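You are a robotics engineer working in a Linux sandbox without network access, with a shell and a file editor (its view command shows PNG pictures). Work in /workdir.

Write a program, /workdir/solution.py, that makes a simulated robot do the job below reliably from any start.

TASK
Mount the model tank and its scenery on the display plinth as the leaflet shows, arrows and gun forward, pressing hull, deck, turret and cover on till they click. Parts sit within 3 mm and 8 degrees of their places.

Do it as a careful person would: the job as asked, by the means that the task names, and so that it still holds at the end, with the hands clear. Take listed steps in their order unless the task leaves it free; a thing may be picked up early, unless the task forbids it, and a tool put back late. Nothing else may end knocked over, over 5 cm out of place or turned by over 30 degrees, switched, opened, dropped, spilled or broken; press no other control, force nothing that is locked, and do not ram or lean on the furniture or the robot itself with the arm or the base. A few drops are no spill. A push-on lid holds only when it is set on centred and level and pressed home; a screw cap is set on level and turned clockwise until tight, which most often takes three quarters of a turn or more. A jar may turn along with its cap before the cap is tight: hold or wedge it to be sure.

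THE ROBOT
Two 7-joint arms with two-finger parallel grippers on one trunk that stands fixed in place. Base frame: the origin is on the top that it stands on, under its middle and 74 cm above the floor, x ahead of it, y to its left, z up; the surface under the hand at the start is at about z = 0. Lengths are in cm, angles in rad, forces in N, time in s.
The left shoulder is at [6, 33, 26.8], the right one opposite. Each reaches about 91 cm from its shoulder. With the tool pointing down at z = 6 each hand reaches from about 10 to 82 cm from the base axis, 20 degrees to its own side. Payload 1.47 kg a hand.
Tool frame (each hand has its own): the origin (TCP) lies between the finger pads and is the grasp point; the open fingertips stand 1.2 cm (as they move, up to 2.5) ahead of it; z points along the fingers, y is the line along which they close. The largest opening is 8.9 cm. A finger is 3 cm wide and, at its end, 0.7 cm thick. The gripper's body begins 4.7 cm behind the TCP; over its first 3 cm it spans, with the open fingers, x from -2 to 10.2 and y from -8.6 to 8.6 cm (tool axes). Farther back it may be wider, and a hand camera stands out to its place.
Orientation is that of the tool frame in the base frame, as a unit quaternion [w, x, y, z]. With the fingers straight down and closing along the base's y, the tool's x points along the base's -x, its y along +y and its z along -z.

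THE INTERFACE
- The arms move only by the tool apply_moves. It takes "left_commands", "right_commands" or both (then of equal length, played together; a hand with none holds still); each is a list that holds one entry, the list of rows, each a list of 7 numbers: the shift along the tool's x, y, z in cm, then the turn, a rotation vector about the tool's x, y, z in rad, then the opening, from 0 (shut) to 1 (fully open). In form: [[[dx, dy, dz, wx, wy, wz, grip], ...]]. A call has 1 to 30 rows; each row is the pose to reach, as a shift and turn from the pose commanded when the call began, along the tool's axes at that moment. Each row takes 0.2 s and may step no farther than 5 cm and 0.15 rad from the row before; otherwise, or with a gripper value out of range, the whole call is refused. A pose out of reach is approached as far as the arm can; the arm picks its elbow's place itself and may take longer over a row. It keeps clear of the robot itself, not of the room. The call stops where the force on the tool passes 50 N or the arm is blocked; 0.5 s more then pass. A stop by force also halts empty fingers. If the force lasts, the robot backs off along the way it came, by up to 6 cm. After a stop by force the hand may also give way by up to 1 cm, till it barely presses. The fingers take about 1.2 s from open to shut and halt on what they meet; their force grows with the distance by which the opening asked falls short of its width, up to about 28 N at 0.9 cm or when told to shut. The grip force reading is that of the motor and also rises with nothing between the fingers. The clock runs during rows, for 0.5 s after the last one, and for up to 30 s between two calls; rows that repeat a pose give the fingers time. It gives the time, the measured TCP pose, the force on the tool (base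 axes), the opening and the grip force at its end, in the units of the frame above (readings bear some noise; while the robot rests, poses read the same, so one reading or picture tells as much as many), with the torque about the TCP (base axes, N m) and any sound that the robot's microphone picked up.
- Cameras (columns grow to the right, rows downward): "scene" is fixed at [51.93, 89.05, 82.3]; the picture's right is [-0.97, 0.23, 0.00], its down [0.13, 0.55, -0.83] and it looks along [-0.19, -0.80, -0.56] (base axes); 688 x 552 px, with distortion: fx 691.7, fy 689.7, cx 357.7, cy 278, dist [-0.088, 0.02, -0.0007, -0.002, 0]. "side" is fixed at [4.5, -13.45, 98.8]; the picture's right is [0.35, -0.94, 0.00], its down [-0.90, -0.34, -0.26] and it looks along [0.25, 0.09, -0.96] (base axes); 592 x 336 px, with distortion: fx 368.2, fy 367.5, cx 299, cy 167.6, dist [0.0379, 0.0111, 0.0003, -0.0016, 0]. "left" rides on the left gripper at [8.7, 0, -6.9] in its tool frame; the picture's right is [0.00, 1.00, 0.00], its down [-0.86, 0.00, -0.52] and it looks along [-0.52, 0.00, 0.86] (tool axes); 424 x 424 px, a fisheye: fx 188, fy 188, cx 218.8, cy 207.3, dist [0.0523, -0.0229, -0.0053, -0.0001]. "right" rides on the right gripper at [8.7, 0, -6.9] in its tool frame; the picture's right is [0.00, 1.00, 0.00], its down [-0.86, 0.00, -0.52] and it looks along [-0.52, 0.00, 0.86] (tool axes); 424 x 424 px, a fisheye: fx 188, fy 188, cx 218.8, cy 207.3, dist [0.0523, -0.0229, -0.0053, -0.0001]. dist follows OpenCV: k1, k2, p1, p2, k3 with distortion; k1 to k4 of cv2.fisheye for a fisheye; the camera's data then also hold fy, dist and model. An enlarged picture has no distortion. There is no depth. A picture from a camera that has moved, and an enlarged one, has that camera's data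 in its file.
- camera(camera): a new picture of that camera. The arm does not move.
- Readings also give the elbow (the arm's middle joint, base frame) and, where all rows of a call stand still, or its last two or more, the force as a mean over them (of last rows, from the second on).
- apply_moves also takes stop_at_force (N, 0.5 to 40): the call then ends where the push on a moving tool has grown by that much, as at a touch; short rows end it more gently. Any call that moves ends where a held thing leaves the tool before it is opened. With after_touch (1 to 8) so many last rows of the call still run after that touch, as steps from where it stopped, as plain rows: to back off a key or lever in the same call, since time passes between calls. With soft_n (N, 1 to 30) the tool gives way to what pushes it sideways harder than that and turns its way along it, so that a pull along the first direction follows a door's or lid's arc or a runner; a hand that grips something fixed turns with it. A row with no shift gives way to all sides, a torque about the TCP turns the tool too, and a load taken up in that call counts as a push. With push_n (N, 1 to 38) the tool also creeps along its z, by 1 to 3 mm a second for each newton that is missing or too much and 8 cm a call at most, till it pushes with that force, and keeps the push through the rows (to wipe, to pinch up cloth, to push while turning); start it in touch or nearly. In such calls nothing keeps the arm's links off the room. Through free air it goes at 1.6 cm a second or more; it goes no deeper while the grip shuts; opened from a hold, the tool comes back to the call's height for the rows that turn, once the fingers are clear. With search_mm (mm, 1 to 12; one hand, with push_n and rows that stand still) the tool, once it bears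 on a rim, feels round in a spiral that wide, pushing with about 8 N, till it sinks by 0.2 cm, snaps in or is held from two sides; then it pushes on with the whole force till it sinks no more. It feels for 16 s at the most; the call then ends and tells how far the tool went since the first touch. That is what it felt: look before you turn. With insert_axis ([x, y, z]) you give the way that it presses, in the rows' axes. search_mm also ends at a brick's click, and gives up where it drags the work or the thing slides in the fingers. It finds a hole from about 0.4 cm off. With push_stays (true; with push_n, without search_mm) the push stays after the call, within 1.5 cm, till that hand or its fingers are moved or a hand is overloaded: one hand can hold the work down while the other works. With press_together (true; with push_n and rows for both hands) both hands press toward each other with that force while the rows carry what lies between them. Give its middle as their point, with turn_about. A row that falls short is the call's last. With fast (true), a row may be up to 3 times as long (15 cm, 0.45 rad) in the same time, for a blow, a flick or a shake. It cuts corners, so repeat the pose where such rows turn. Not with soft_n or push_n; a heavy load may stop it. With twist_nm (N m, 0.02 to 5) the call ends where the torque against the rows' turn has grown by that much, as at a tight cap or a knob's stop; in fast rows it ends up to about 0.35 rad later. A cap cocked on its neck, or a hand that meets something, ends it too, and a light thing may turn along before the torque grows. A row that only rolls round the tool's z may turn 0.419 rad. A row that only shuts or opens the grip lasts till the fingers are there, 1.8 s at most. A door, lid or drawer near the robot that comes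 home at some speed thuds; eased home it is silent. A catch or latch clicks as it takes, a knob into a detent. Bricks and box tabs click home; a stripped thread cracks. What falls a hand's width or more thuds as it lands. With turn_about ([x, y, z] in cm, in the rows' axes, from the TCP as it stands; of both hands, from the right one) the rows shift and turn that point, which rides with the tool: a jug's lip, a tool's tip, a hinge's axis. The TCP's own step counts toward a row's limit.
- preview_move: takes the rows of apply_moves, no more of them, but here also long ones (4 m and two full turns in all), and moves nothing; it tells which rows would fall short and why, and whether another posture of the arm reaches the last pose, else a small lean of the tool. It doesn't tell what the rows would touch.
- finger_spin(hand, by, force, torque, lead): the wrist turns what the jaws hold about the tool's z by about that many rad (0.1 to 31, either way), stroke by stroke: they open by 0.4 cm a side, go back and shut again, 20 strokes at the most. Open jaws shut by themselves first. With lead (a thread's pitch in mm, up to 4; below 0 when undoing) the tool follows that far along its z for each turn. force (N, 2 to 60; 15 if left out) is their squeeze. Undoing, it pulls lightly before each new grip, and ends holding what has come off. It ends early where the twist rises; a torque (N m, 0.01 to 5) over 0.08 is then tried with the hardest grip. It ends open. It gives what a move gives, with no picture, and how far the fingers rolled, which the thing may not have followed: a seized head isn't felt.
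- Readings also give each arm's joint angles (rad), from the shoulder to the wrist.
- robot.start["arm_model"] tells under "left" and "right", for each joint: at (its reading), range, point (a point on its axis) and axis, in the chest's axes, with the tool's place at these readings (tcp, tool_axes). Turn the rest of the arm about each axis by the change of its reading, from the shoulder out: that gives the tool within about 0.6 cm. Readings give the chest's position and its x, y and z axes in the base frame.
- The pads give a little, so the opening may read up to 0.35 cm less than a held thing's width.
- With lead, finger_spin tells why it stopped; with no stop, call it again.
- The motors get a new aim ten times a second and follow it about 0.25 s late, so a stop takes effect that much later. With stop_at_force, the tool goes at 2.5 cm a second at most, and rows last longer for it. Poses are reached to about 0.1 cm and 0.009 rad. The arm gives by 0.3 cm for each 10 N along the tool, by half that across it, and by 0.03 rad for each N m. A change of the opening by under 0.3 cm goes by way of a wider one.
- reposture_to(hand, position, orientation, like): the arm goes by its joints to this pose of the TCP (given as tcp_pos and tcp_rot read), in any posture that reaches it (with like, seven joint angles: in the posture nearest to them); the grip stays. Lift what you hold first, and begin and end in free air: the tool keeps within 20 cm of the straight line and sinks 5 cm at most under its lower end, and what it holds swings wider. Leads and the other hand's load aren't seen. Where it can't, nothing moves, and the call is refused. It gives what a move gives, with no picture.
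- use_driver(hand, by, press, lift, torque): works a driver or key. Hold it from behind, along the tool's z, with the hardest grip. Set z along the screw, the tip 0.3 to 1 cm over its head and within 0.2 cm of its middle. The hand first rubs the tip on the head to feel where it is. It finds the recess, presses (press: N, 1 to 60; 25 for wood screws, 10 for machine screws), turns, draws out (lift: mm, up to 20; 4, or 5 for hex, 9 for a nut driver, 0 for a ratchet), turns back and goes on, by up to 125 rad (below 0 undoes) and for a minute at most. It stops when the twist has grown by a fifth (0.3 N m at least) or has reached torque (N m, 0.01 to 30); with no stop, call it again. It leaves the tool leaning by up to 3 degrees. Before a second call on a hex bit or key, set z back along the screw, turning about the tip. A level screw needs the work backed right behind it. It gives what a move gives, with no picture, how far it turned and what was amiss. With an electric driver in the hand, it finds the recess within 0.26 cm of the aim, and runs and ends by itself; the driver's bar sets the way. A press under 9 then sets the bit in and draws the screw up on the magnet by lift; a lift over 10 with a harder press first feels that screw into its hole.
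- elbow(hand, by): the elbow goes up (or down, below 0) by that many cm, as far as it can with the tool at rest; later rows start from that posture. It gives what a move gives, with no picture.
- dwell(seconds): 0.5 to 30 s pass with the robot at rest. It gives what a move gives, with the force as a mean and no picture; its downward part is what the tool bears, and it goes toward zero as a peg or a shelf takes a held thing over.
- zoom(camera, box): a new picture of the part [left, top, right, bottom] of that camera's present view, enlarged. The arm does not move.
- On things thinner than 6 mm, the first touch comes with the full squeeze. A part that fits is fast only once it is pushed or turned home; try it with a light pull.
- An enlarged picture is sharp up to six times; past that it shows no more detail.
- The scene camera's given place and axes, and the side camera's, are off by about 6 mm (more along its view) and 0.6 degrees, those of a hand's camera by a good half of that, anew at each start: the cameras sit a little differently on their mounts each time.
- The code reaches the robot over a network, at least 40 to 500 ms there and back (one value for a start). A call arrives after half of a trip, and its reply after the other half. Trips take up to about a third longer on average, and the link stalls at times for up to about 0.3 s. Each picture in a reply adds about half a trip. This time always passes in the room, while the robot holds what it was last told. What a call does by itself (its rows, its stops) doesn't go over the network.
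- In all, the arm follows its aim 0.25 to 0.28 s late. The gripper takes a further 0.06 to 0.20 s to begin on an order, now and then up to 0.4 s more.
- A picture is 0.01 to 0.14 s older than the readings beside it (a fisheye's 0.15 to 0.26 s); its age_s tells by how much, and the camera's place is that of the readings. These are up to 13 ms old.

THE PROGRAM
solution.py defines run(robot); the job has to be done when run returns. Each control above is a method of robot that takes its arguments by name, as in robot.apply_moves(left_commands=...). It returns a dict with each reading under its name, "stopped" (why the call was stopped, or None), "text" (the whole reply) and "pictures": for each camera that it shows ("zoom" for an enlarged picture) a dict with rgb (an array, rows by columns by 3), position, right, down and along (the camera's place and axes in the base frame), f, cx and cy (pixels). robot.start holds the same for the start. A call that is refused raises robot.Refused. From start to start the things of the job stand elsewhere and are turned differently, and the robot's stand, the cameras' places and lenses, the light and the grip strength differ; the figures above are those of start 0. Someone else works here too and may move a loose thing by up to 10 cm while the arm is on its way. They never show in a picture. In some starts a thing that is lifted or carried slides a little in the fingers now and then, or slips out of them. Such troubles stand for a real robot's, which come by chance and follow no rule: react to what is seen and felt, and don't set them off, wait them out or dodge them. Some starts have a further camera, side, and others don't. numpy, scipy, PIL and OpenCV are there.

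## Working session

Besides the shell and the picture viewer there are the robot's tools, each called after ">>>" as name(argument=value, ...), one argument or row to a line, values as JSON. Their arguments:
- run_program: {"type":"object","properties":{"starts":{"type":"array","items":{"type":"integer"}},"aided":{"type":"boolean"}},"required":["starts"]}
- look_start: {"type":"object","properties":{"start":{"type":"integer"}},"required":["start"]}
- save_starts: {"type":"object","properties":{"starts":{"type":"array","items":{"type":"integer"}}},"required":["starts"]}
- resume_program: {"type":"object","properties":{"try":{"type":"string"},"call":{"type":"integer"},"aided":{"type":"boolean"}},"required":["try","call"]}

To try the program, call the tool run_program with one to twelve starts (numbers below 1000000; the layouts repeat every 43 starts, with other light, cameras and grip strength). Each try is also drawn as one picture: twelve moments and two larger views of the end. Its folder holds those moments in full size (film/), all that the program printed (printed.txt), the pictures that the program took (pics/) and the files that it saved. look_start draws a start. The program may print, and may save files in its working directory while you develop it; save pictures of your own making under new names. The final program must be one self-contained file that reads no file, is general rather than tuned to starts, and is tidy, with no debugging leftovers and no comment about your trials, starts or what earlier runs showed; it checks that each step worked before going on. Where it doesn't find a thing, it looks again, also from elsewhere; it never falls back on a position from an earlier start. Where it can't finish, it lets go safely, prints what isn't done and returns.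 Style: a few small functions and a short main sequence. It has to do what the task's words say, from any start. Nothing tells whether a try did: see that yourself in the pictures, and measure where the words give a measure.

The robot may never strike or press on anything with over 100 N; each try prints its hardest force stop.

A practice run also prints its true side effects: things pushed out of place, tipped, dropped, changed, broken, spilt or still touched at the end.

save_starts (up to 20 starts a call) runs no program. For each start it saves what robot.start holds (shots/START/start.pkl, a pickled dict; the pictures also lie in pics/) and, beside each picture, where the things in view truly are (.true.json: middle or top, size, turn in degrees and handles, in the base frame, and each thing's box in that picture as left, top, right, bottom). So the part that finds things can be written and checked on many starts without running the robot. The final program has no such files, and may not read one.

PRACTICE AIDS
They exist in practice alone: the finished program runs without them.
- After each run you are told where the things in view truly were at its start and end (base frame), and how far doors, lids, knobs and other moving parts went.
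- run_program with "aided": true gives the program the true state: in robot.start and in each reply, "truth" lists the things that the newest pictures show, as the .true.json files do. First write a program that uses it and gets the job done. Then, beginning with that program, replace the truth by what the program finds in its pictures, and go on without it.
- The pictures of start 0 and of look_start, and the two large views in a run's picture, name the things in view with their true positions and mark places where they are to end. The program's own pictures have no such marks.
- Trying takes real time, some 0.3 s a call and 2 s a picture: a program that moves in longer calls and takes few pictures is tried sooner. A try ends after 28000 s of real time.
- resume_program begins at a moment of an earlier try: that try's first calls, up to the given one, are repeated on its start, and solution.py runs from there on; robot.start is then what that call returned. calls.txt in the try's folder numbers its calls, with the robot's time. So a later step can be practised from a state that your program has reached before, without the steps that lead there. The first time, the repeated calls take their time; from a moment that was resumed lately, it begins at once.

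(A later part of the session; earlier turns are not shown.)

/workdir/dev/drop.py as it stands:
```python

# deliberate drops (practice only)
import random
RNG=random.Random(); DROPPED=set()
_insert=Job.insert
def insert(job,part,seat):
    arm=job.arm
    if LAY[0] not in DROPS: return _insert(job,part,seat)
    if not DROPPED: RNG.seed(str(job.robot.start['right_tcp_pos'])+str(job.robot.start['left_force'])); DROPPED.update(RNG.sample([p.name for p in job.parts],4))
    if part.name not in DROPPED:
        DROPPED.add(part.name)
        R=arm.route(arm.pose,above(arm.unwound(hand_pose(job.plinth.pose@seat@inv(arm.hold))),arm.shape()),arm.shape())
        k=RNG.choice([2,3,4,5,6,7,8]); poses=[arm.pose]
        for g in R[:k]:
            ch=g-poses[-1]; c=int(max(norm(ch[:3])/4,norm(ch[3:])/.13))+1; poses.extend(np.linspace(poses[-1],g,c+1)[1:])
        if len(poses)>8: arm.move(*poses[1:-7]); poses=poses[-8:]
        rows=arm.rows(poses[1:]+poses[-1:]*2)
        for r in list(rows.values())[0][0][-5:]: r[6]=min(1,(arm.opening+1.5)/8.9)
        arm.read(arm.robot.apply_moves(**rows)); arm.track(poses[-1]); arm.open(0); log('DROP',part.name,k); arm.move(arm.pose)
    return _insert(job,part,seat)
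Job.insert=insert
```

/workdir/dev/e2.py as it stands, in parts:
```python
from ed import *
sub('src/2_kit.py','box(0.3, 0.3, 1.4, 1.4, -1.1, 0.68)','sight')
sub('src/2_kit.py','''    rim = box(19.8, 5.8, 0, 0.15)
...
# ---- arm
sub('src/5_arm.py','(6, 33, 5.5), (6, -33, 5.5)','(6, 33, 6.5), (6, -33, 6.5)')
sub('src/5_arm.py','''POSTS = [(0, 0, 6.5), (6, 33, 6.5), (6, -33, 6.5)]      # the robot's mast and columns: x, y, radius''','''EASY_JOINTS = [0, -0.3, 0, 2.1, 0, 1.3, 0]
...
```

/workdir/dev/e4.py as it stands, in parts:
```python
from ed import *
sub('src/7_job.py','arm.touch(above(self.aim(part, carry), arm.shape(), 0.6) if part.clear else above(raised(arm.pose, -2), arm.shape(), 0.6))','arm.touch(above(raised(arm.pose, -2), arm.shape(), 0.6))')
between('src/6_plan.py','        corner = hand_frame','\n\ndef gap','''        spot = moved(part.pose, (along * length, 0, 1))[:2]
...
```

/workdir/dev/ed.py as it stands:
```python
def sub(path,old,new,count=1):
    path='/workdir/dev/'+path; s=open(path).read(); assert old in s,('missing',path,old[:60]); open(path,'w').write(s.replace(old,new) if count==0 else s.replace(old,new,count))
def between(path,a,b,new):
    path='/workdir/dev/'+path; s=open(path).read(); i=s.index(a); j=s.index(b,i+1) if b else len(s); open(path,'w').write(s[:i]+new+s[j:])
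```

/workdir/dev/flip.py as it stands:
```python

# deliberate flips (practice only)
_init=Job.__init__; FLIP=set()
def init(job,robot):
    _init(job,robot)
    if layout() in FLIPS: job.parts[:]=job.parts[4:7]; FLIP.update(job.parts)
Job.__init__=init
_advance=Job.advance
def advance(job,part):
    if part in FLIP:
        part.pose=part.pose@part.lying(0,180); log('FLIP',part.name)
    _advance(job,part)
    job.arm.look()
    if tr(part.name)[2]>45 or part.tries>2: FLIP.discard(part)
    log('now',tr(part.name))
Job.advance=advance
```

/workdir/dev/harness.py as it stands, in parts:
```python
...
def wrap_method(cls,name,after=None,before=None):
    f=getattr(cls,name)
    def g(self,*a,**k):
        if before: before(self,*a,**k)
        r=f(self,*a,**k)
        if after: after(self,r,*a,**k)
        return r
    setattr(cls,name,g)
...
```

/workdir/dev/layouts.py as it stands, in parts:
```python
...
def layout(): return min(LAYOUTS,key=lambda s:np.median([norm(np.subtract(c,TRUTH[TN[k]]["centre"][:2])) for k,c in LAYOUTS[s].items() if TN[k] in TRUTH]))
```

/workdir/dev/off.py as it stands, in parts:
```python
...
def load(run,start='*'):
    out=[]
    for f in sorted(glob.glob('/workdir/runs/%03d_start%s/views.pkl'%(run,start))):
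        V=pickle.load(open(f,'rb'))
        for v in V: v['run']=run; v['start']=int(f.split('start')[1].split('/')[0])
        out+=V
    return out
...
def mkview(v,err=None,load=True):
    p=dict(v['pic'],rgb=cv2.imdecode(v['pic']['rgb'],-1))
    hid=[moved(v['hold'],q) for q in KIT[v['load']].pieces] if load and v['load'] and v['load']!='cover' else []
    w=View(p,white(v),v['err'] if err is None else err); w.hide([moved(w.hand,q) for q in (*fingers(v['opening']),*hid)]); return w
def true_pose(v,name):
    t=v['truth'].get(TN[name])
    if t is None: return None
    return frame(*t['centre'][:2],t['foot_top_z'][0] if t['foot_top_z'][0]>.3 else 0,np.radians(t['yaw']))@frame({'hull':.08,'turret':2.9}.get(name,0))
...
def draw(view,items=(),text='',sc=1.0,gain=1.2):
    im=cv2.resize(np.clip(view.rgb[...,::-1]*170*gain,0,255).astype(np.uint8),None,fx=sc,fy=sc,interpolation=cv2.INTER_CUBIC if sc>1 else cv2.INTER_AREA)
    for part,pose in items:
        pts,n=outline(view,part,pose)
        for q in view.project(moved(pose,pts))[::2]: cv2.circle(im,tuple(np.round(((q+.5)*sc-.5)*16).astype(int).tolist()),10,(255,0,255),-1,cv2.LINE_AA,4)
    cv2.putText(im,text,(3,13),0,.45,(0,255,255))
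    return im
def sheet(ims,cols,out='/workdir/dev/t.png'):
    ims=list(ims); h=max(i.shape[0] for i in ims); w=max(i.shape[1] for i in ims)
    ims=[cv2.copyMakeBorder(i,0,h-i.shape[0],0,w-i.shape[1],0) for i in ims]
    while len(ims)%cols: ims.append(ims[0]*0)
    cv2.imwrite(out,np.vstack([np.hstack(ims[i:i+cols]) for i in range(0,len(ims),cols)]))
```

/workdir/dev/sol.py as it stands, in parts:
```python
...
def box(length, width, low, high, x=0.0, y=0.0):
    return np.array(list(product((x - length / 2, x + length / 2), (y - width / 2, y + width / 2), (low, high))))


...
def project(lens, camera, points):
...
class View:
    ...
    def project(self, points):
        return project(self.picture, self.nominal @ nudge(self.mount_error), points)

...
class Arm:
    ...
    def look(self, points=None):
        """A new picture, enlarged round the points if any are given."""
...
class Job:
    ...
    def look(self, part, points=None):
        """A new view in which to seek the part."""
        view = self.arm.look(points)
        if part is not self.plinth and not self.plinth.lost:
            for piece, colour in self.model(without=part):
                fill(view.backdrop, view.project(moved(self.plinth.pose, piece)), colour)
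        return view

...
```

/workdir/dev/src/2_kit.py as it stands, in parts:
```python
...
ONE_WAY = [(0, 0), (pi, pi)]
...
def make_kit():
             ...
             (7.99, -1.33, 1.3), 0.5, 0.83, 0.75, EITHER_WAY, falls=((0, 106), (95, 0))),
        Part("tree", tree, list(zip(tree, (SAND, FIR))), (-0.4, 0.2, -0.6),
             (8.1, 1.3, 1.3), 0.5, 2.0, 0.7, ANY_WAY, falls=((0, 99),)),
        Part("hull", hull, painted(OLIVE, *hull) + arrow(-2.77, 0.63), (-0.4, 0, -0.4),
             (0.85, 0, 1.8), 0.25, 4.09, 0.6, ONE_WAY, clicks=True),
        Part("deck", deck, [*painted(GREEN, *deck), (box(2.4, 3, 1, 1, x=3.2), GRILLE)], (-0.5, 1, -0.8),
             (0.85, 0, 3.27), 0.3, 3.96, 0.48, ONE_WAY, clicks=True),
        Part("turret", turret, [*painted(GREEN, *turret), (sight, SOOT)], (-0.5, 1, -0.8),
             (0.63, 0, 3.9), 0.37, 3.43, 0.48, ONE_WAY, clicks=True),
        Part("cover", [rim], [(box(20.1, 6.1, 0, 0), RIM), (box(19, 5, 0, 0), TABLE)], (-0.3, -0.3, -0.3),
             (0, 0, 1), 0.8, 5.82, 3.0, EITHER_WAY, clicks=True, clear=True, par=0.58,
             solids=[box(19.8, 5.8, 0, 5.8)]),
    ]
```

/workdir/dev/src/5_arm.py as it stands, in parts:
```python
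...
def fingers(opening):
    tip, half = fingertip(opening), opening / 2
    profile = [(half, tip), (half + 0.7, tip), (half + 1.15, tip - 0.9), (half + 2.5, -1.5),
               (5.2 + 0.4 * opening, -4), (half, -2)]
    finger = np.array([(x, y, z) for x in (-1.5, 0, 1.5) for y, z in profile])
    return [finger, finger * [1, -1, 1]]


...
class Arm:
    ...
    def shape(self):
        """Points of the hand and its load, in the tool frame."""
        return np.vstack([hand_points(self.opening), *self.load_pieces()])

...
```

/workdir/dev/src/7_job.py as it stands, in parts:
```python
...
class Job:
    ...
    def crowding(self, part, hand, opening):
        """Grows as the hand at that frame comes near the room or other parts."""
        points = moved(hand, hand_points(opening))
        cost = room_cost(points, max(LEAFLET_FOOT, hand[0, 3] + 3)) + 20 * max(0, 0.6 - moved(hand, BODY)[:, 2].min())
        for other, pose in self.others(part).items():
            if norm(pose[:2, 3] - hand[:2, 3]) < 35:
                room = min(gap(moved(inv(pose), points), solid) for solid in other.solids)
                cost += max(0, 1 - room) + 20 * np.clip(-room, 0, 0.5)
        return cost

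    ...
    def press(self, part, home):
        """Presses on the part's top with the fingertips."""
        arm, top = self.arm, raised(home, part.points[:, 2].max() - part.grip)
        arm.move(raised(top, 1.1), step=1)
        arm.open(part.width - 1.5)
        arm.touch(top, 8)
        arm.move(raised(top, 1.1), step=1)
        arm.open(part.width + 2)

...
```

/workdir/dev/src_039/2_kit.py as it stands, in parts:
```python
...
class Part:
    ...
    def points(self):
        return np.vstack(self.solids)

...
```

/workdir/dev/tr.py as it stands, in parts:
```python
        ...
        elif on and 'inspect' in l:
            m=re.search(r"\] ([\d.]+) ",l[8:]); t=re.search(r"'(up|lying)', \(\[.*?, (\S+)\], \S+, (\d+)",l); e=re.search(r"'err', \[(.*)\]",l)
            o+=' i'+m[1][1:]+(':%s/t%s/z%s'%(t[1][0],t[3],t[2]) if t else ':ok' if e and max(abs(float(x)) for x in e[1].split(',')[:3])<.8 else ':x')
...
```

```bash
cd /workdir/dev; python3 - <<'E'
from ed import *
sub('src/2_kit.py',"""             (0.63, 0, 3.9), 0.37, 3.43, 0.48, ONE_WAY, clicks=True),""","""             (0.63, 0, 3.9), 0.37, 3.43, 0.48, ONE_WAY, clicks=True,
             solids=[turret[0], box(5.9, 1.6, 0.35, 1.2, x=-5.25), box(2, 2, 0, 1.5)]),""")
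sub('src/7_job.py',"part.points[:, 2].max() - part.grip","part.solids[0][:, 2].max() - part.grip")
sub('src/7_job.py',"20 * np.clip(-room, 0, 0.5)","40 * np.clip(-room, 0, 0.25)")
sub('src/5_arm.py',"""    profile = [(half, tip), (half + 0.7, tip), (half + 1.15, tip - 0.9), (half + 2.5, -1.5),
               (5.2 + 0.4 * opening, -4), (half, -2)]
    finger = np.array([(x, y, z) for x in (-1.5, 0, 1.5) for y, z in profile])""","""    profile = [(half, tip), (half + 0.35, tip), (half + 0.7, tip), (half + 1.15, tip - 0.9), (half + 1.6, tip - 1.8),
               (half + 2.5, -1.5), (5.2 + 0.4 * opening, -4), (half, -2), (half, 0)]
    finger = np.array([(x, y, z) for x in np.linspace(-1.5, 1.5, 7) for y, z in profile])""")
sub('tr.py',r'''m=re.search(r"\] ([\d.]+) ",l[8:])''',r'''m=re.search(r"\] ([-\d.]+) ",l[8:])''')
E
./build.sh; grep "name plate" ../runs/045_start5/log.txt | grep inspect | cut -c1-150
cat > q2.py <<'E'
from off import *
V=[v for v in load(45,5) if 'inspect' in v['stack'] and v['tag']=='name plate']
ims=[]
for v in V:
    w=mkview(v); p=true_pose(v,'name plate'); px=w.project(p[None,:3,3])[0]
    if (px>0).all() and (px<w.rgb.shape[:2][::-1]).all():
        ims.append(cv2.resize(draw(w,[],str(v['call'])),(260,260)))
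sheet(ims[:15],5)
E
python3 q2.py
```

```text
1201 sol.py
[25] inspect name plate [ 28. -29.] 0.71 LOW ('err', [-0.38, -0.04, 0.0, 1.0])
[132] inspect name plate [ 28. -29.] 0.63 LOW ('err', [-0.15, 0.03, 0.0, 1.0])
[136] inspect name plate [ 56. -30.] 0.40 LOW ('err', [-0.89, -29.48, 0.0, -14.0])
[142] inspect name plate [ 28. -29.] 0.62 LOW ('err', [-0.15, 0.03, 0.0, 1.0])
[146] inspect name plate [28. -8.] 0.28 LOW ('err', [18.22, -3.92, 0.0, -54.0])
[150] inspect name plate [33. -4.] 0.10 LOW ('err', [23.06, -5.04, 0.0, -54.0])
[158] inspect name plate [58. -0.] 0.58 LOW ('err', [26.67, -32.67, 0.0, 1.0])
[167] inspect name plate [ 28. -29.] 0.73 LOW ('err', [-0.22, 0.03, 0.0, 1.0])
[171] inspect name plate [27. -9.] 0.27 LOW ('err', [17.72, 0.85, 0.0, -9.0])
[177] inspect name plate [ 28. -31.] 0.66 LOW ('err', [-0.21, -0.05, 0.0, 1.0])
[183] inspect name plate [ 58. -16.] 0.58 LOW ('err', [9.54, -31.06, 0.0, -9.0])
[187] inspect name plate [ 23. -16.] 0.48 LOW ('err', [12.86, 3.46, 0.0, 36.0])
[191] inspect name plate [58.  1.] 0.60 LOW ('err', [26.63, -32.67, 0.0, 6.0])
[202] inspect name plate [ 28. -29.] 0.95  ('err', [-0.2, 0.03, 0.0, 1.0])
[228] inspect name plate [ 27. -25.] 0.69 LOW ('err', [-0.13, -0.08, 0.0, 2.0])
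[232] inspect name plate [30. -7.] 0.18 LOW ('err', [14.77, -1.6, 1.5, -50.29])
[236] inspect name plate [59.  1.] 0.58 LOW ('err', [28.4, -27.98, 0.0, 12.0])
[242] inspect name plate [ 60. -28.] 0.44 LOW ('err', [-0.47, -33.62, 0.0, 2.0])
[246] inspect name plate [ 56. -21.] 0.51 LOW ([57.9, -18.54, 0.0, -175.0], 'lying', ([27.1, -24.7, 1.0], 83.0, 0, [0.0, 1.9]))
[252] inspect name plate [59. -1.] 0.58 LOW ('err', [28.54, -27.96, 0.0, 12.0])
[256] inspect name plate [60. -7.] 0.43 LOW ([60.38, -5.35, 0.0, -165.0], 'lying', ([27.1, -24.7, 1.0], 83.0, 0, [0.0, 1.9]))
[264] inspect name plate [ 27. -22.] 0.59 LOW ('err', [0.55, -0.03, 0.0, -3.0])
```

View /workdir/dev/t.png

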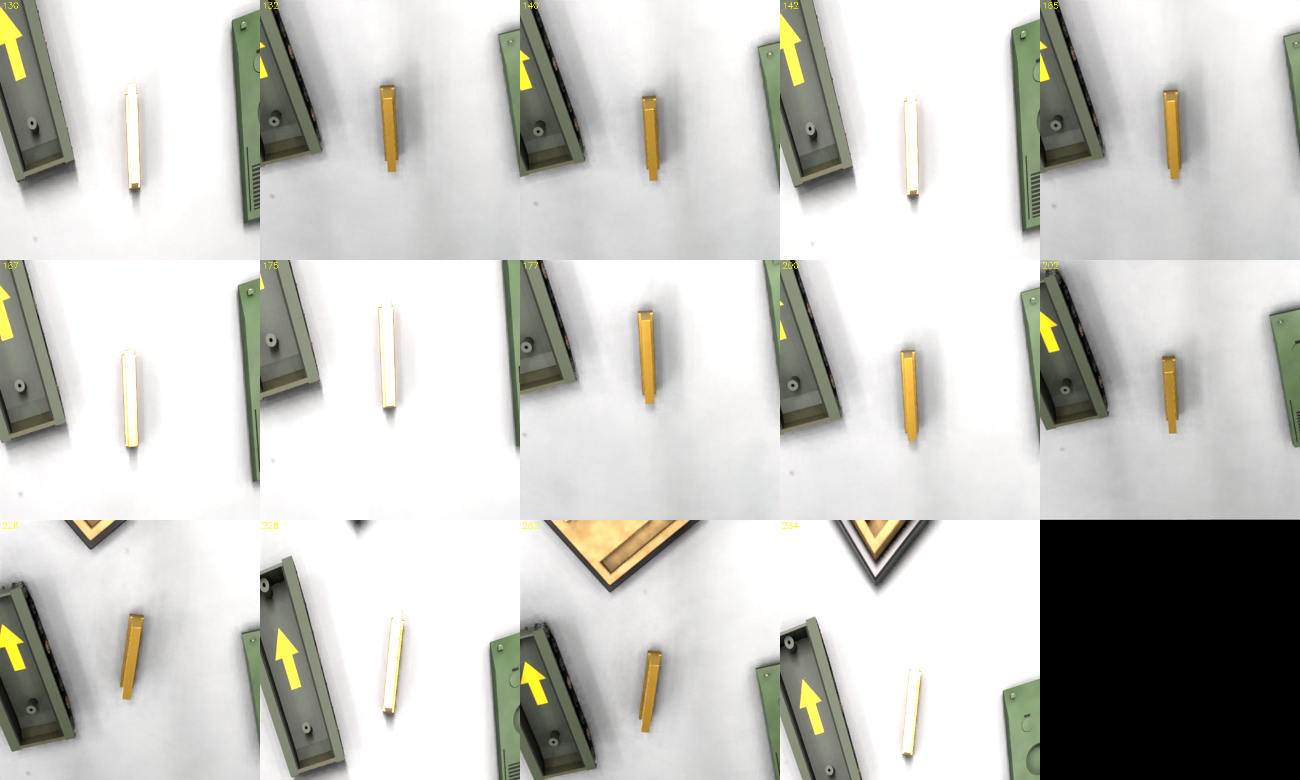

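```bash
cd /workdir/dev; python3 - <<'E'
from ed import *
sub('drop.py',"DROPPED.update(RNG.sample([p.name for p in job.parts],4))","DROPPED.update({p.name for p in job.kit}-set(VICTIMS(RNG)))")
sub('drop.py',"k=RNG.choice([2,3,4,5,6,7,8])","k=RNG.choice(KS)")
sub('flip.py',"""    _advance(job,part)
    job.arm.look()""","""    _advance(job,part)
    if LAY[0] not in FLIPS: return
    job.arm.look()""")
E
cat > mode.py <<'E'

LAY=[None]
wrap_method(Job,'__init__',lambda j,r,*a:LAY.__setitem__(0,layout()))
FLIPS=(); DROPS=range(43); KS=[4,5,6,7]
VICTIMS=lambda r:['cover',r.choice(['hull','deck','turret'])]
E
./build.sh harness.py layouts.py mode.py flip.py drop.py; time python3 pl.py 6 13 30 27 33 41 24 26 | cut -c1-330
```

```text
1201 sol.py
6 [ 22.  -2. 173.] r1.0 r1.4 r1.1 r1.8 r0.5 r0.9 r2.6 r0.2
13 [ 19.   2. 165.] r1.0 l2.0 r2.4 l5.7 [hull [  6. -24. -16.] r19.3: r19.2 drag l6.8 [  3.4 -22.5   4.6  -2.4   0.7] [0. 6.]] r0.9 r1.2 r0.2
30 [ 13. -16. -93.] r0.9 r1.9 r4.3 r4.6 [hull [ 27. -38. -10.] r11.3: r5.9] [deck [ 16. -35. -99.] l29.7: r22.0 drag r4.4 [ 15.6 -35.3   3.8   0.   -0.4] [5.5 2.3]] r2.7 r1.3
27 [ 35. -33.  22.] r1.0 r1.1 r0.9 r1.8 r2.1 r1.9 r1.0 r0.1
33 [ 22.  -2. 177.] r0.9 r3.4 [drums [22. 19. 36.] l7.3: r2.9] r1.6 r0.5 r0.8 r3.2 r0.2
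41 [17.  2.  7.] r3.3 r3.4 r3.6 r1.9 r0.6 r1.5 r2.1 r0.2
24 [ 24. -22. -91.] r0.9 r1.1 l5.7 r1.9 r3.0 r3.1 r2.4 r0.1
26 [ 30. -12. -90.] r1.0 r3.3 r1.0 r1.5 r0.6 r0.9 r3.3 r0.2
real	0m5.240s
user	0m9.668s
sys	0m0.072s
```

>>> run_program(
  starts=[27,28,32,33,34,36,37,38,39,40,41],
  aided=true,
)

```text
start 27: the program ran to its end; ended at 1879 s after 910 calls; force stops 0; side effects: none; picture: runs/046_start27/film.png
truly, at the start (base frame, cm): display plinth middle [34.9, -33.0, 1.2], turned 22.0 degrees; miniature brick wall middle [43.0, -50.9, 1.2], turned -111.0 degrees; name plate middle [9.9, -61.3, 1.0], turned 27.0 degrees; miniature fir tree middle [44.2, -15.4, 2.1], turned -152.0 degrees; miniature oil drums middle [37.6, -45.6, 0.9], turned 11.0 degrees; tracked lower hull middle [48.5, -59.3, 0.9], turned 178.0 degrees; model deck middle [18.1, -48.0, 0.5], turned 89.0 degrees; model turret middle [33.8, -63.6, 0.7], turned -47.0 degrees; clear display cover middle [31.0, -14.8, 2.9], turned -152.0 degrees; toy tank carton middle [67.0, -0.9, 15.0], turned -92.0 degrees; toy tank carton middle [67.0, -0.5, 5.0], turned -89.0 degrees; commander figure middle [45.0, 16.0, 1.7], turned -90.0 degrees; turret roof middle [36.5, 15.1, 0.8], turned -84.0 degrees; toy turret middle [27.0, 15.1, 1.0], turned -95.0 degrees
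truly, at the end (base frame, cm): display plinth middle [34.8, -33.3, 1.2], turned 22.0 degrees; miniature brick wall middle [27.5, -34.3, 2.5], turned 21.0 degrees; name plate middle [29.0, -37.4, 2.3], turned -158.0 degrees; miniature fir tree middle [41.8, -29.1, 3.4], turned -32.0 degrees; miniature oil drums middle [42.7, -31.6, 2.2], turned 22.0 degrees; tracked lower hull middle [35.5, -33.0, 2.7], turned 22.0 degrees; model deck middle [35.5, -33.0, 3.8], turned 22.0 degrees; model turret middle [32.7, -34.1, 4.6], turned 21.0 degrees; clear display cover middle [31.9, -22.1, 2.9], turned -154.0 degrees; toy tank leaflet middle [63.9, 35.5, 13.3], turned -90.0 degrees
Setback: the deck slipped out of the fingers.
Setback: the turret was no longer there.
Setback: the cover slipped out of the fingers.
Setback: the cover was no longer there.
Setback: the cover was no longer there.
Setback: the cover was no longer there.
Setback: the cover was no longer there.
Setback: the cover was no longer there.
Setback: the fingers met something on their way down to the cover.
Setback: the plinth was no longer there.
Setback: the fingers met something on their way down to the cover.
Setback: the cover was no longer there.
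Setback: the cover was no longer there.
Setback: the cover was no longer there.
Setback: the cover was no longer there.
Setback: the cover was no longer there.
Not mounted: cover.

start 28: the program ran to its end; ended at 2378 s after 1111 calls; force stops 0; side effects: none; picture: runs/046_start28/film.png
truly, at the start (base frame, cm): display plinth middle [26.3, -7.4, 1.2], turned 20.0 degrees; miniature brick wall middle [39.0, 4.6, 1.2], turned -65.0 degrees; name plate middle [12.1, -12.7, 1.0], turned 101.0 degrees; miniature fir tree middle [45.9, -5.0, 2.1], turned -69.0 degrees; miniature oil drums middle [27.3, 4.5, 0.9], turned 159.0 degrees; tracked lower hull middle [20.6, -31.7, 0.9], turned -88.0 degrees; model deck middle [27.6, -32.3, 0.5], turned -78.0 degrees; model turret middle [45.0, -25.9, 0.7], turned 66.0 degrees; clear display cover middle [36.4, 18.7, 2.9], turned 84.0 degrees; display case leaflet middle [63.6, -9.6, 13.3], turned -90.0 degrees; toy tank carton middle [67.0, 29.1, 15.0], turned -92.0 degrees; toy tank carton middle [67.0, 29.5, 5.0], turned -89.0 degrees
truly, at the end (base frame, cm): display plinth middle [26.3, -7.3, 1.2], turned 20.0 degrees; miniature brick wall middle [19.0, -8.2, 2.5], turned -159.0 degrees; name plate middle [20.5, -11.4, 2.3], turned 20.0 degrees; miniature fir tree middle [33.5, -3.2, 3.4], turned -54.0 degrees; miniature oil drums middle [34.3, -5.7, 2.2], turned -160.0 degrees; tracked lower hull middle [27.1, -7.0, 2.7], turned 20.0 degrees; model deck middle [27.1, -7.0, 3.8], turned 20.0 degrees; model turret middle [24.2, -8.1, 4.6], turned 21.0 degrees; clear display cover middle [40.4, 6.4, 3.8], turned 44.0 degrees; toy tank carton middle [67.0, 29.1, 15.0], turned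 -92.0 degrees; commander figure middle [45.0, 46.0, 1.7], turned -90.0 degrees
Setback: the turret slipped out of the fingers.
Setback: the cover slipped out of the fingers.
Setback: the fingers met something on their way down to the cover.
Setback: the cover was no longer there.
Setback: the cover was no longer there.
Setback: the fingers did not close on the cover.
Setback: the fingers did not close on the cover.
Setback: the fingers did not close on the cover.
Setback: the fingers did not close on the cover.
Setback: the fingers did not close on the cover.
Setback: the fingers did not close on the cover.
Setback: the fingers did not close on the cover.
Setback: the fingers did not close on the cover.
Setback: the fingers did not close on the cover.
Setback: the cover was no longer there.
Not mounted: cover.

start 32: the program ran to its end; ended at 919 s after 443 calls; force stops 0; side effects: none; picture: runs/046_start32/film.png
truly, at the start (base frame, cm): display plinth middle [37.7, -16.8, 1.2], turned -94.0 degrees; miniature brick wall middle [24.9, 3.5, 1.2], turned 64.0 degrees; name plate middle [47.4, -0.2, 1.0], turned 128.0 degrees; miniature fir tree middle [19.9, -7.5, 2.1], turned 132.0 degrees; miniature oil drums middle [28.3, -7.8, 0.9], turned 74.0 degrees; tracked lower hull middle [33.9, -34.1, 0.9], turned -167.0 degrees; model deck middle [11.7, -19.6, 0.5], turned 45.0 degrees; model turret middle [56.4, -37.4, 0.7], turned 146.0 degrees; clear display cover middle [35.4, 17.6, 2.9], turned 163.0 degrees; display case leaflet middle [64.7, -9.8, 13.3], turned -90.0 degrees; toy tank carton middle [67.0, 29.1, 15.0], turned -92.0 degrees; toy tank carton middle [67.0, 29.5, 5.0], turned -89.0 degrees
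truly, at the end (base frame, cm): display plinth middle [37.8, -16.3, 1.2], turned -94.0 degrees; miniature brick wall middle [40.0, -9.2, 2.5], turned 86.0 degrees; name plate middle [36.5, -9.3, 2.3], turned -94.0 degrees; miniature fir tree middle [38.5, -24.5, 3.4], turned 67.0 degrees; miniature oil drums middle [35.9, -24.2, 2.2], turned 86.0 degrees; tracked lower hull middle [37.7, -17.1, 2.7], turned -94.0 degrees; model deck middle [37.7, -17.1, 3.8], turned -94.0 degrees; model turret middle [37.9, -14.1, 4.6], turned -95.0 degrees; clear display cover middle [37.8, -16.3, 3.9], turned -94.0 degrees; toy tank carton middle [67.0, 29.1, 15.0], turned -92.0 degrees; commander figure middle [45.0, 46.0, 1.7], turned -90.0 degrees
Setback: the deck slipped out of the fingers.
Setback: the deck slipped out of the fingers.
Setback: the fingers met something on their way down to the cover.
Setback: the cover slipped out of the fingers.
All parts are mounted.

start 33: the program ran to its end; ended at 931 s after 427 calls; force stops 0; side effects: none; picture: runs/046_start33/film.png
truly, at the start (base frame, cm): display plinth middle [21.9, -2.0, 1.2], turned 177.0 degrees; miniature brick wall middle [39.2, 4.1, 1.2], turned -151.0 degrees; name plate middle [15.0, -25.4, 1.0], turned 66.0 degrees; miniature fir tree middle [32.8, -18.8, 2.1], turned -78.0 degrees; miniature oil drums middle [22.3, 18.6, 0.9], turned 36.0 degrees; tracked lower hull middle [18.7, -15.5, 0.9], turned 85.0 degrees; model deck middle [35.0, -13.0, 0.5], turned -175.0 degrees; model turret middle [44.2, -33.6, 0.7], turned -100.0 degrees; clear display cover middle [30.7, 12.2, 2.9], turned -2.0 degrees; display case leaflet middle [59.5, -11.0, 13.3], turned -92.0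 degrees; toy tank carton middle [67.0, 29.1, 15.0], turned -92.0 degrees; toy tank carton middle [67.0, 29.5, 5.0], turned -89.0 degrees; commander figure middle [45.0, 46.0, 1.7], turned -90.0 degrees; turret roof middle [36.6, 45.1, 0.8], turned -84.0 degrees; toy turret middle [27.0, 45.1, 1.0], turned -95.0 degrees
truly, at the end (base frame, cm): display plinth middle [22.5, -2.3, 1.2], turned 178.0 degrees; miniature brick wall middle [29.6, -4.2, 2.5], turned 178.0 degrees; name plate middle [29.4, -0.7, 2.3], turned -2.0 degrees; miniature fir tree middle [14.3, -3.3, 3.4], turned -75.0 degrees; miniature oil drums middle [14.6, -0.7, 2.2], turned -2.0 degrees; tracked lower hull middle [21.7, -2.3, 2.7], turned 178.0 degrees; model deck middle [21.7, -2.3, 3.8], turned 178.0 degrees; model turret middle [24.7, -2.4, 4.6], turned 178.0 degrees; clear display cover middle [22.5, -2.3, 3.9], turned -2.0 degrees; toy tank carton middle [67.0, 29.1, 15.0], turned -92.0 degrees; commander figure middle [45.0, 46.0, 1.7], turned -90.0 degrees
Setback: the plinth was no longer there.
Setback: the deck slipped out of the fingers.
Setback: the cover slipped out of the fingers.
All parts are mounted.

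start 34: the program ran to its end; ended at 1911 s after 895 calls; force stops 0; side effects: none; picture: runs/046_start34/film.png
truly, at the start (base frame, cm): display plinth middle [28.6, -2.8, 1.2], turned 14.0 degrees; miniature brick wall middle [43.4, -27.2, 1.2], turned 48.0 degrees; name plate middle [31.5, -15.7, 1.0], turned -38.0 degrees; miniature fir tree middle [46.9, 17.8, 2.1], turned 150.0 degrees; miniature oil drums middle [42.0, -10.2, 0.9], turned -154.0 degrees; tracked lower hull middle [21.1, -30.8, 0.9], turned 110.0 degrees; model deck middle [29.9, -26.7, 0.5], turned -91.0 degrees; model turret middle [17.5, -17.1, 0.7], turned -58.0 degrees; clear display cover middle [39.2, 10.0, 2.9], turned -5.0 degrees; display case leaflet middle [64.4, -6.6, 13.3], turned -91.0 degrees; toy tank carton middle [67.0, 29.1, 15.0], turned -92.0 degrees; toy tank carton middle [67.0, 29.5, 5.0], turned -89.0 degrees
truly, at the end (base frame, cm): display plinth middle [29.2, -2.8, 1.2], turned 14.0 degrees; miniature brick wall middle [21.8, -2.8, 2.5], turned 14.0 degrees; name plate middle [21.4, -6.0, 2.2], turned -59.0 degrees; miniature fir tree middle [31.7, -24.8, 2.1], turned -98.0 degrees; miniature oil drums middle [37.3, -2.1, 2.2], turned -166.0 degrees; tracked lower hull middle [30.0, -2.6, 2.7], turned 14.0 degrees; model deck middle [30.0, -2.6, 3.8], turned 14.0 degrees; model turret middle [27.0, -3.3, 4.6], turned 14.0 degrees; clear display cover middle [33.7, 14.0, 2.9], turned 8.0 degrees; toy tank carton middle [67.0, 29.1, 15.0], turned -92.0 degrees; commander figure middle [45.0, 46.0, 1.7], turned -90.0 degrees
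Setback: the drums slipped out of the fingers.
Setback: the tree slipped out of the fingers.
Setback: the turret slipped out of the fingers.
Setback: the turret slipped out of the fingers.
Setback: the cover slipped out of the fingers.
Setback: the cover was no longer there.
Setback: the fingers did not close on the cover.
Setback: the fingers met something on their way down to the tree.
Setback: the tree slipped out of the fingers.
Setback: the tree slipped out of the fingers.
Not mounted: tree, cover.

start 36: the program ran to its end; ended at 2663 s after 1392 calls; force stops 0; side effects: none; picture: runs/046_start36/film.png
truly, at the start (base frame, cm): display plinth middle [17.4, -2.4, 1.2], turned 16.0 degrees; miniature brick wall middle [30.4, -11.3, 1.2], turned 7.0 degrees; name plate middle [40.4, -5.5, 1.0], turned -154.0 degrees; miniature fir tree middle [34.4, -2.1, 2.1], turned -141.0 degrees; miniature oil drums middle [33.7, -16.1, 0.9], turned -86.0 degrees; tracked lower hull middle [20.9, -31.5, 0.9], turned -79.0 degrees; model deck middle [28.1, -20.5, 0.5], turned -92.0 degrees; model turret middle [45.0, -14.6, 0.7], turned 106.0 degrees; clear display cover middle [39.8, 19.3, 2.9], turned -57.0 degrees; display case leaflet middle [64.2, -8.5, 13.3], turned -90.0 degrees; toy tank carton middle [67.0, 29.1, 15.0], turned -92.0 degrees; toy tank carton middle [67.0, 29.5, 5.0], turned -89.0 degrees
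truly, at the end (base frame, cm): display plinth middle [17.8, -2.5, 1.2], turned 15.0 degrees; miniature brick wall middle [10.4, -2.8, 2.5], turned 15.0 degrees; name plate middle [11.6, -6.0, 2.3], turned 15.0 degrees; miniature fir tree middle [25.3, 0.8, 3.4], turned -51.0 degrees; miniature oil drums middle [25.9, -1.7, 2.2], turned -165.0 degrees; tracked lower hull middle [18.6, -2.3, 2.7], turned 15.0 degrees; model deck middle [18.6, -2.3, 3.8], turned 15.0 degrees; model turret middle [15.6, -3.1, 4.6], turned 15.0 degrees; clear display cover middle [30.8, -18.4, 2.9], turned -135.0 degrees; toy tank carton middle [67.0, 29.1, 15.0], turned -92.0 degrees; commander figure middle [45.0, 46.0, 1.7], turned -90.0 degrees
Setback: the right arm fell short.
Setback: the plinth was no longer there.
Setback: the plinth was no longer there.
Setback: the right arm fell short.
Setback: the right arm fell short.
Setback: the left arm fell short.
Setback: the left arm fell short.
Setback: the deck was no longer there.
Setback: the turret slipped out of the fingers.
Setback: the cover slipped out of the fingers.
Setback: the cover slipped out of the fingers.
Setback: the fingers did not close on the cover.
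Setback: the cover was no longer there.
Setback: the fingers met something on their way down to the cover.
Setback: the fingers did not close on the cover.
Setback: the fingers did not close on the cover.
Setback: the fingers met something on their way down to the cover.
Setback: the fingers met something on their way down to the cover.
Setback: the fingers did not close on the cover.
Setback: the fingers met something on their way down to the cover.
Setback: the fingers did not close on the cover.
Setback: the fingers did not close on the cover.
Not mounted: cover.

start 37: the program ran to its end; ended at 745 s after 395 calls; force stops 0; side effects: none; picture: runs/046_start37/film.png
truly, at the start (base frame, cm): display plinth middle [26.1, -1.0, 1.2], turned -3.0 degrees; miniature brick wall middle [19.6, 8.2, 1.2], turned -23.0 degrees; name plate middle [29.6, -11.7, 1.0], turned 50.0 degrees; miniature fir tree middle [39.8, -15.4, 2.1], turned -178.0 degrees; miniature oil drums middle [23.9, -9.3, 0.9], turned 28.0 degrees; tracked lower hull middle [16.3, -17.8, 0.9], turned -86.0 degrees; model deck middle [45.0, -17.4, 0.5], turned -94.0 degrees; model turret middle [33.2, -36.5, 0.7], turned -165.0 degrees; clear display cover middle [32.1, 16.3, 2.9], turned -101.0 degrees; display case leaflet middle [60.6, -11.0, 13.3], turned -91.0 degrees; toy tank carton middle [67.0, 29.1, 15.0], turned -92.0 degrees; toy tank carton middle [67.0, 29.5, 5.0], turned -89.0 degrees; turret roof middle [36.6, 45.1, 0.8], turned -84.0 degrees
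truly, at the end (base frame, cm): display plinth middle [26.4, -1.2, 1.2], turned -3.0 degrees; miniature brick wall middle [19.3, 0.9, 2.5], turned 177.0 degrees; name plate middle [19.4, -2.6, 2.3], turned -3.0 degrees; miniature fir tree middle [34.5, -0.3, 3.4], turned 96.0 degrees; miniature oil drums middle [34.3, -2.9, 2.2], turned -3.0 degrees; tracked lower hull middle [27.2, -1.2, 2.7], turned -3.0 degrees; model deck middle [27.2, -1.2, 3.8], turned -3.0 degrees; model turret middle [24.1, -1.1, 4.6], turned -3.0 degrees; clear display cover middle [26.4, -1.2, 3.9], turned 177.0 degrees; toy tank carton middle [67.0, 29.1, 15.0], turned -92.0 degrees; commander figure middle [45.0, 46.0, 1.7], turned -90.0 degrees
Setback: the drums was no longer there.
Setback: the deck slipped out of the fingers.
Setback: the cover slipped out of the fingers.
All parts are mounted.

start 38: the program ran to its end; ended at 2658 s after 1331 calls; force stops 0; side effects: none; picture: runs/046_start38/film.png
truly, at the start (base frame, cm): display plinth middle [25.5, -1.1, 1.2], turned 90.0 degrees; miniature brick wall middle [18.0, -3.5, 1.2], turned -102.0 degrees; name plate middle [37.6, -9.0, 1.0], turned 135.0 degrees; miniature fir tree middle [32.6, -12.0, 2.1], turned -139.0 degrees; miniature oil drums middle [41.2, -16.3, 0.9], turned -137.0 degrees; tracked lower hull middle [31.6, -25.0, 0.9], turned 122.0 degrees; model deck middle [22.9, -29.0, 0.5], turned 92.0 degrees; model turret middle [36.9, -36.4, 0.7], turned 30.0 degrees; clear display cover middle [44.6, 0.8, 2.9], turned 92.0 degrees; toy tank carton middle [67.0, 24.1, 15.0], turned -92.0 degrees; display case leaflet middle [63.6, -10.3, 13.3], turned -92.0 degrees; toy tank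 carton middle [67.0, 24.5, 5.0], turned -89.0 degrees
truly, at the end (base frame, cm): display plinth middle [25.9, -0.8, 1.2], turned 90.0 degrees; miniature brick wall middle [24.1, -8.0, 2.5], turned -91.0 degrees; name plate middle [27.6, -7.7, 2.3], turned -90.0 degrees; miniature fir tree middle [24.6, 7.3, 3.4], turned -173.0 degrees; miniature oil drums middle [27.2, 7.2, 2.2], turned -90.0 degrees; tracked lower hull middle [25.9, 0.0, 2.7], turned 89.0 degrees; model deck middle [25.9, 0.0, 3.8], turned 90.0 degrees; model turret middle [25.8, -3.0, 4.6], turned 90.0 degrees; clear display cover middle [44.7, 1.2, 2.9], turned 91.0 degrees; toy tank leaflet middle [63.9, 60.5, 13.3], turned -90.0 degrees
Setback: the turret slipped out of the fingers.
Setback: the cover slipped out of the fingers.
Setback: the cover was no longer there.
Setback: the cover was no longer there.
Setback: the cover was no longer there.
Setback: the fingers met something on their way down to the cover.
Setback: the cover was no longer there.
Setback: the fingers met something on their way down to the cover.
Setback: the fingers met something on their way down to the cover.
Setback: the fingers did not close on the cover.
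Setback: the cover was no longer there.
Setback: the cover was no longer there.
Setback: the cover was no longer there.
Setback: the cover was no longer there.
Setback: the cover was no longer there.
Not mounted: cover.

start 39: the program ran to its end; ended at 604 s after 321 calls; force stops 0; side effects: none; picture: runs/046_start39/film.png
truly, at the start (base frame, cm): display plinth middle [16.7, -10.7, 1.2], turned 0.0 degrees; miniature brick wall middle [28.7, -20.9, 1.2], turned -119.0 degrees; name plate middle [36.5, 11.2, 1.0], turned 137.0 degrees; miniature fir tree middle [30.0, 8.0, 2.1], turned -127.0 degrees; miniature oil drums middle [33.3, -3.1, 0.9], turned -108.0 degrees; tracked lower hull middle [25.9, -31.9, 0.9], turned -34.0 degrees; model deck middle [40.1, -26.1, 0.5], turned 75.0 degrees; model turret middle [38.9, -9.1, 0.7], turned -4.0 degrees; clear display cover middle [22.6, 17.9, 2.9], turned 172.0 degrees; display case leaflet middle [58.4, -8.1, 13.3], turned -92.0 degrees; toy tank carton middle [62.0, 29.1, 15.0], turned -92.0 degrees; toy tank carton middle [62.0, 29.5, 5.0], turned -89.0 degrees
truly, at the end (base frame, cm): display plinth middle [17.2, -11.0, 1.2], turned 0.0 degrees; miniature brick wall middle [10.0, -9.3, 2.5], turned 180.0 degrees; name plate middle [10.3, -12.8, 2.3], turned 0.0 degrees; miniature fir tree middle [25.3, -9.7, 3.4], turned -111.0 degrees; miniature oil drums middle [25.2, -12.3, 2.2], turned 180.0 degrees; tracked lower hull middle [18.0, -11.0, 2.7], turned 0.0 degrees; model deck middle [18.0, -11.0, 3.8], turned 0.0 degrees; model turret middle [15.0, -11.0, 4.6], turned 0.0 degrees; clear display cover middle [17.2, -11.0, 3.9], turned 180.0 degrees; toy tank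 carton middle [62.0, 29.1, 15.0], turned -92.0 degrees; toy tank leaflet middle [58.9, 65.5, 13.3], turned -90.0 degrees; commander figure middle [40.0, 46.0, 1.7], turned -90.0 degrees
Setback: the deck slipped out of the fingers.
Setback: the cover slipped out of the fingers.
All parts are mounted.

start 40: the program ran to its end; ended at 716 s after 341 calls; force stops 0; side effects: none; picture: runs/046_start40/film.png
truly, at the start (base frame, cm): display plinth middle [26.5, 23.1, 1.2], turned 176.0 degrees; miniature brick wall middle [11.0, -14.3, 1.2], turned 32.0 degrees; name plate middle [22.7, -21.8, 1.0], turned 144.0 degrees; miniature fir tree middle [29.9, -20.1, 2.1], turned 130.0 degrees; miniature oil drums middle [38.1, -8.7, 0.9], turned 34.0 degrees; tracked lower hull middle [45.0, -19.3, 0.9], turned 74.0 degrees; model deck middle [23.4, -8.4, 0.5], turned 148.0 degrees; model turret middle [33.8, -31.9, 0.7], turned 37.0 degrees; clear display cover middle [38.6, 8.5, 2.9], turned 150.0 degrees; toy tank carton middle [67.0, 29.1, 15.0], turned -92.0 degrees; toy tank carton middle [67.0, 29.5, 5.0], turned -89.0 degrees; commander figure middle [45.0, 46.0, 1.7], turned -90.0 degrees; turret roof middle [36.6, 45.1, 0.8], turned -84.0 degrees; toy turret middle [27.0, 45.1, 1.0], turned -95.0 degrees; display case leaflet middle [63.9, -7.5, 13.3], turned -90.0 degrees
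truly, at the end (base frame, cm): display plinth middle [26.7, 23.1, 1.2], turned 175.0 degrees; miniature brick wall middle [33.8, 20.8, 2.5], turned -5.0 degrees; name plate middle [33.7, 24.3, 2.3], turned 175.0 degrees; miniature fir tree middle [18.5, 22.4, 3.4], turned -127.0 degrees; miniature oil drums middle [18.8, 25.0, 2.2], turned 175.0 degrees; tracked lower hull middle [25.9, 23.2, 2.7], turned 175.0 degrees; model deck middle [25.9, 23.2, 3.8], turned 175.0 degrees; model turret middle [28.9, 22.9, 4.6], turned 176.0 degrees; clear display cover middle [26.7, 23.1, 3.9], turned 175.0 degrees; toy tank carton middle [67.0, 29.1, 15.0], turned -92.0 degrees; commander figure middle [45.0, 46.0, 1.7], turned -90.0 degrees
Setback: the hull slipped out of the fingers.
Setback: the cover slipped out of the fingers.
All parts are mounted.

start 41: the program ran to its end; ended at 779 s after 403 calls; force stops 0; side effects: none; picture: runs/046_start41/film.png
truly, at the start (base frame, cm): display plinth middle [17.2, 1.5, 1.2], turned 7.0 degrees; miniature brick wall middle [41.9, -26.5, 1.2], turned 109.0 degrees; name plate middle [29.2, -24.0, 1.0], turned 129.0 degrees; miniature fir tree middle [25.9, -31.4, 2.1], turned 76.0 degrees; miniature oil drums middle [9.2, -19.3, 0.9], turned 142.0 degrees; tracked lower hull middle [35.8, -5.4, 0.9], turned -48.0 degrees; model deck middle [16.4, -15.1, 0.5], turned -101.0 degrees; model turret middle [31.3, -37.8, 0.7], turned 170.0 degrees; clear display cover middle [22.9, 17.5, 2.9], turned -156.0 degrees; display case leaflet middle [57.7, -14.8, 13.3], turned -91.0 degrees; toy tank carton middle [62.0, 24.1, 15.0], turned -92.0 degrees; toy tank carton middle [62.0, 24.5, 5.0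], turned -89.0 degrees; commander figure middle [40.0, 41.0, 1.7], turned -90.0 degrees
truly, at the end (base frame, cm): display plinth middle [18.3, 1.5, 1.2], turned 8.0 degrees; miniature brick wall middle [10.9, 2.1, 2.5], turned 8.0 degrees; name plate middle [11.7, -1.3, 2.3], turned -171.0 degrees; miniature fir tree middle [26.1, 4.0, 3.4], turned -118.0 degrees; miniature oil drums middle [26.4, 1.4, 2.2], turned 8.0 degrees; tracked lower hull middle [19.1, 1.6, 2.7], turned 9.0 degrees; model deck middle [19.1, 1.6, 3.8], turned 9.0 degrees; model turret middle [16.1, 1.2, 4.6], turned 8.0 degrees; clear display cover middle [18.3, 1.5, 3.9], turned -172.0 degrees; toy tank leaflet middle [58.9, 60.5, 13.3], turned -90.0 degrees; toy tank carton middle [62.0, 24.1, 15.0], turned -92.0 degrees
Setback: the hull slipped out of the fingers.
Setback: the cover slipped out of the fingers.
All parts are mounted.
```

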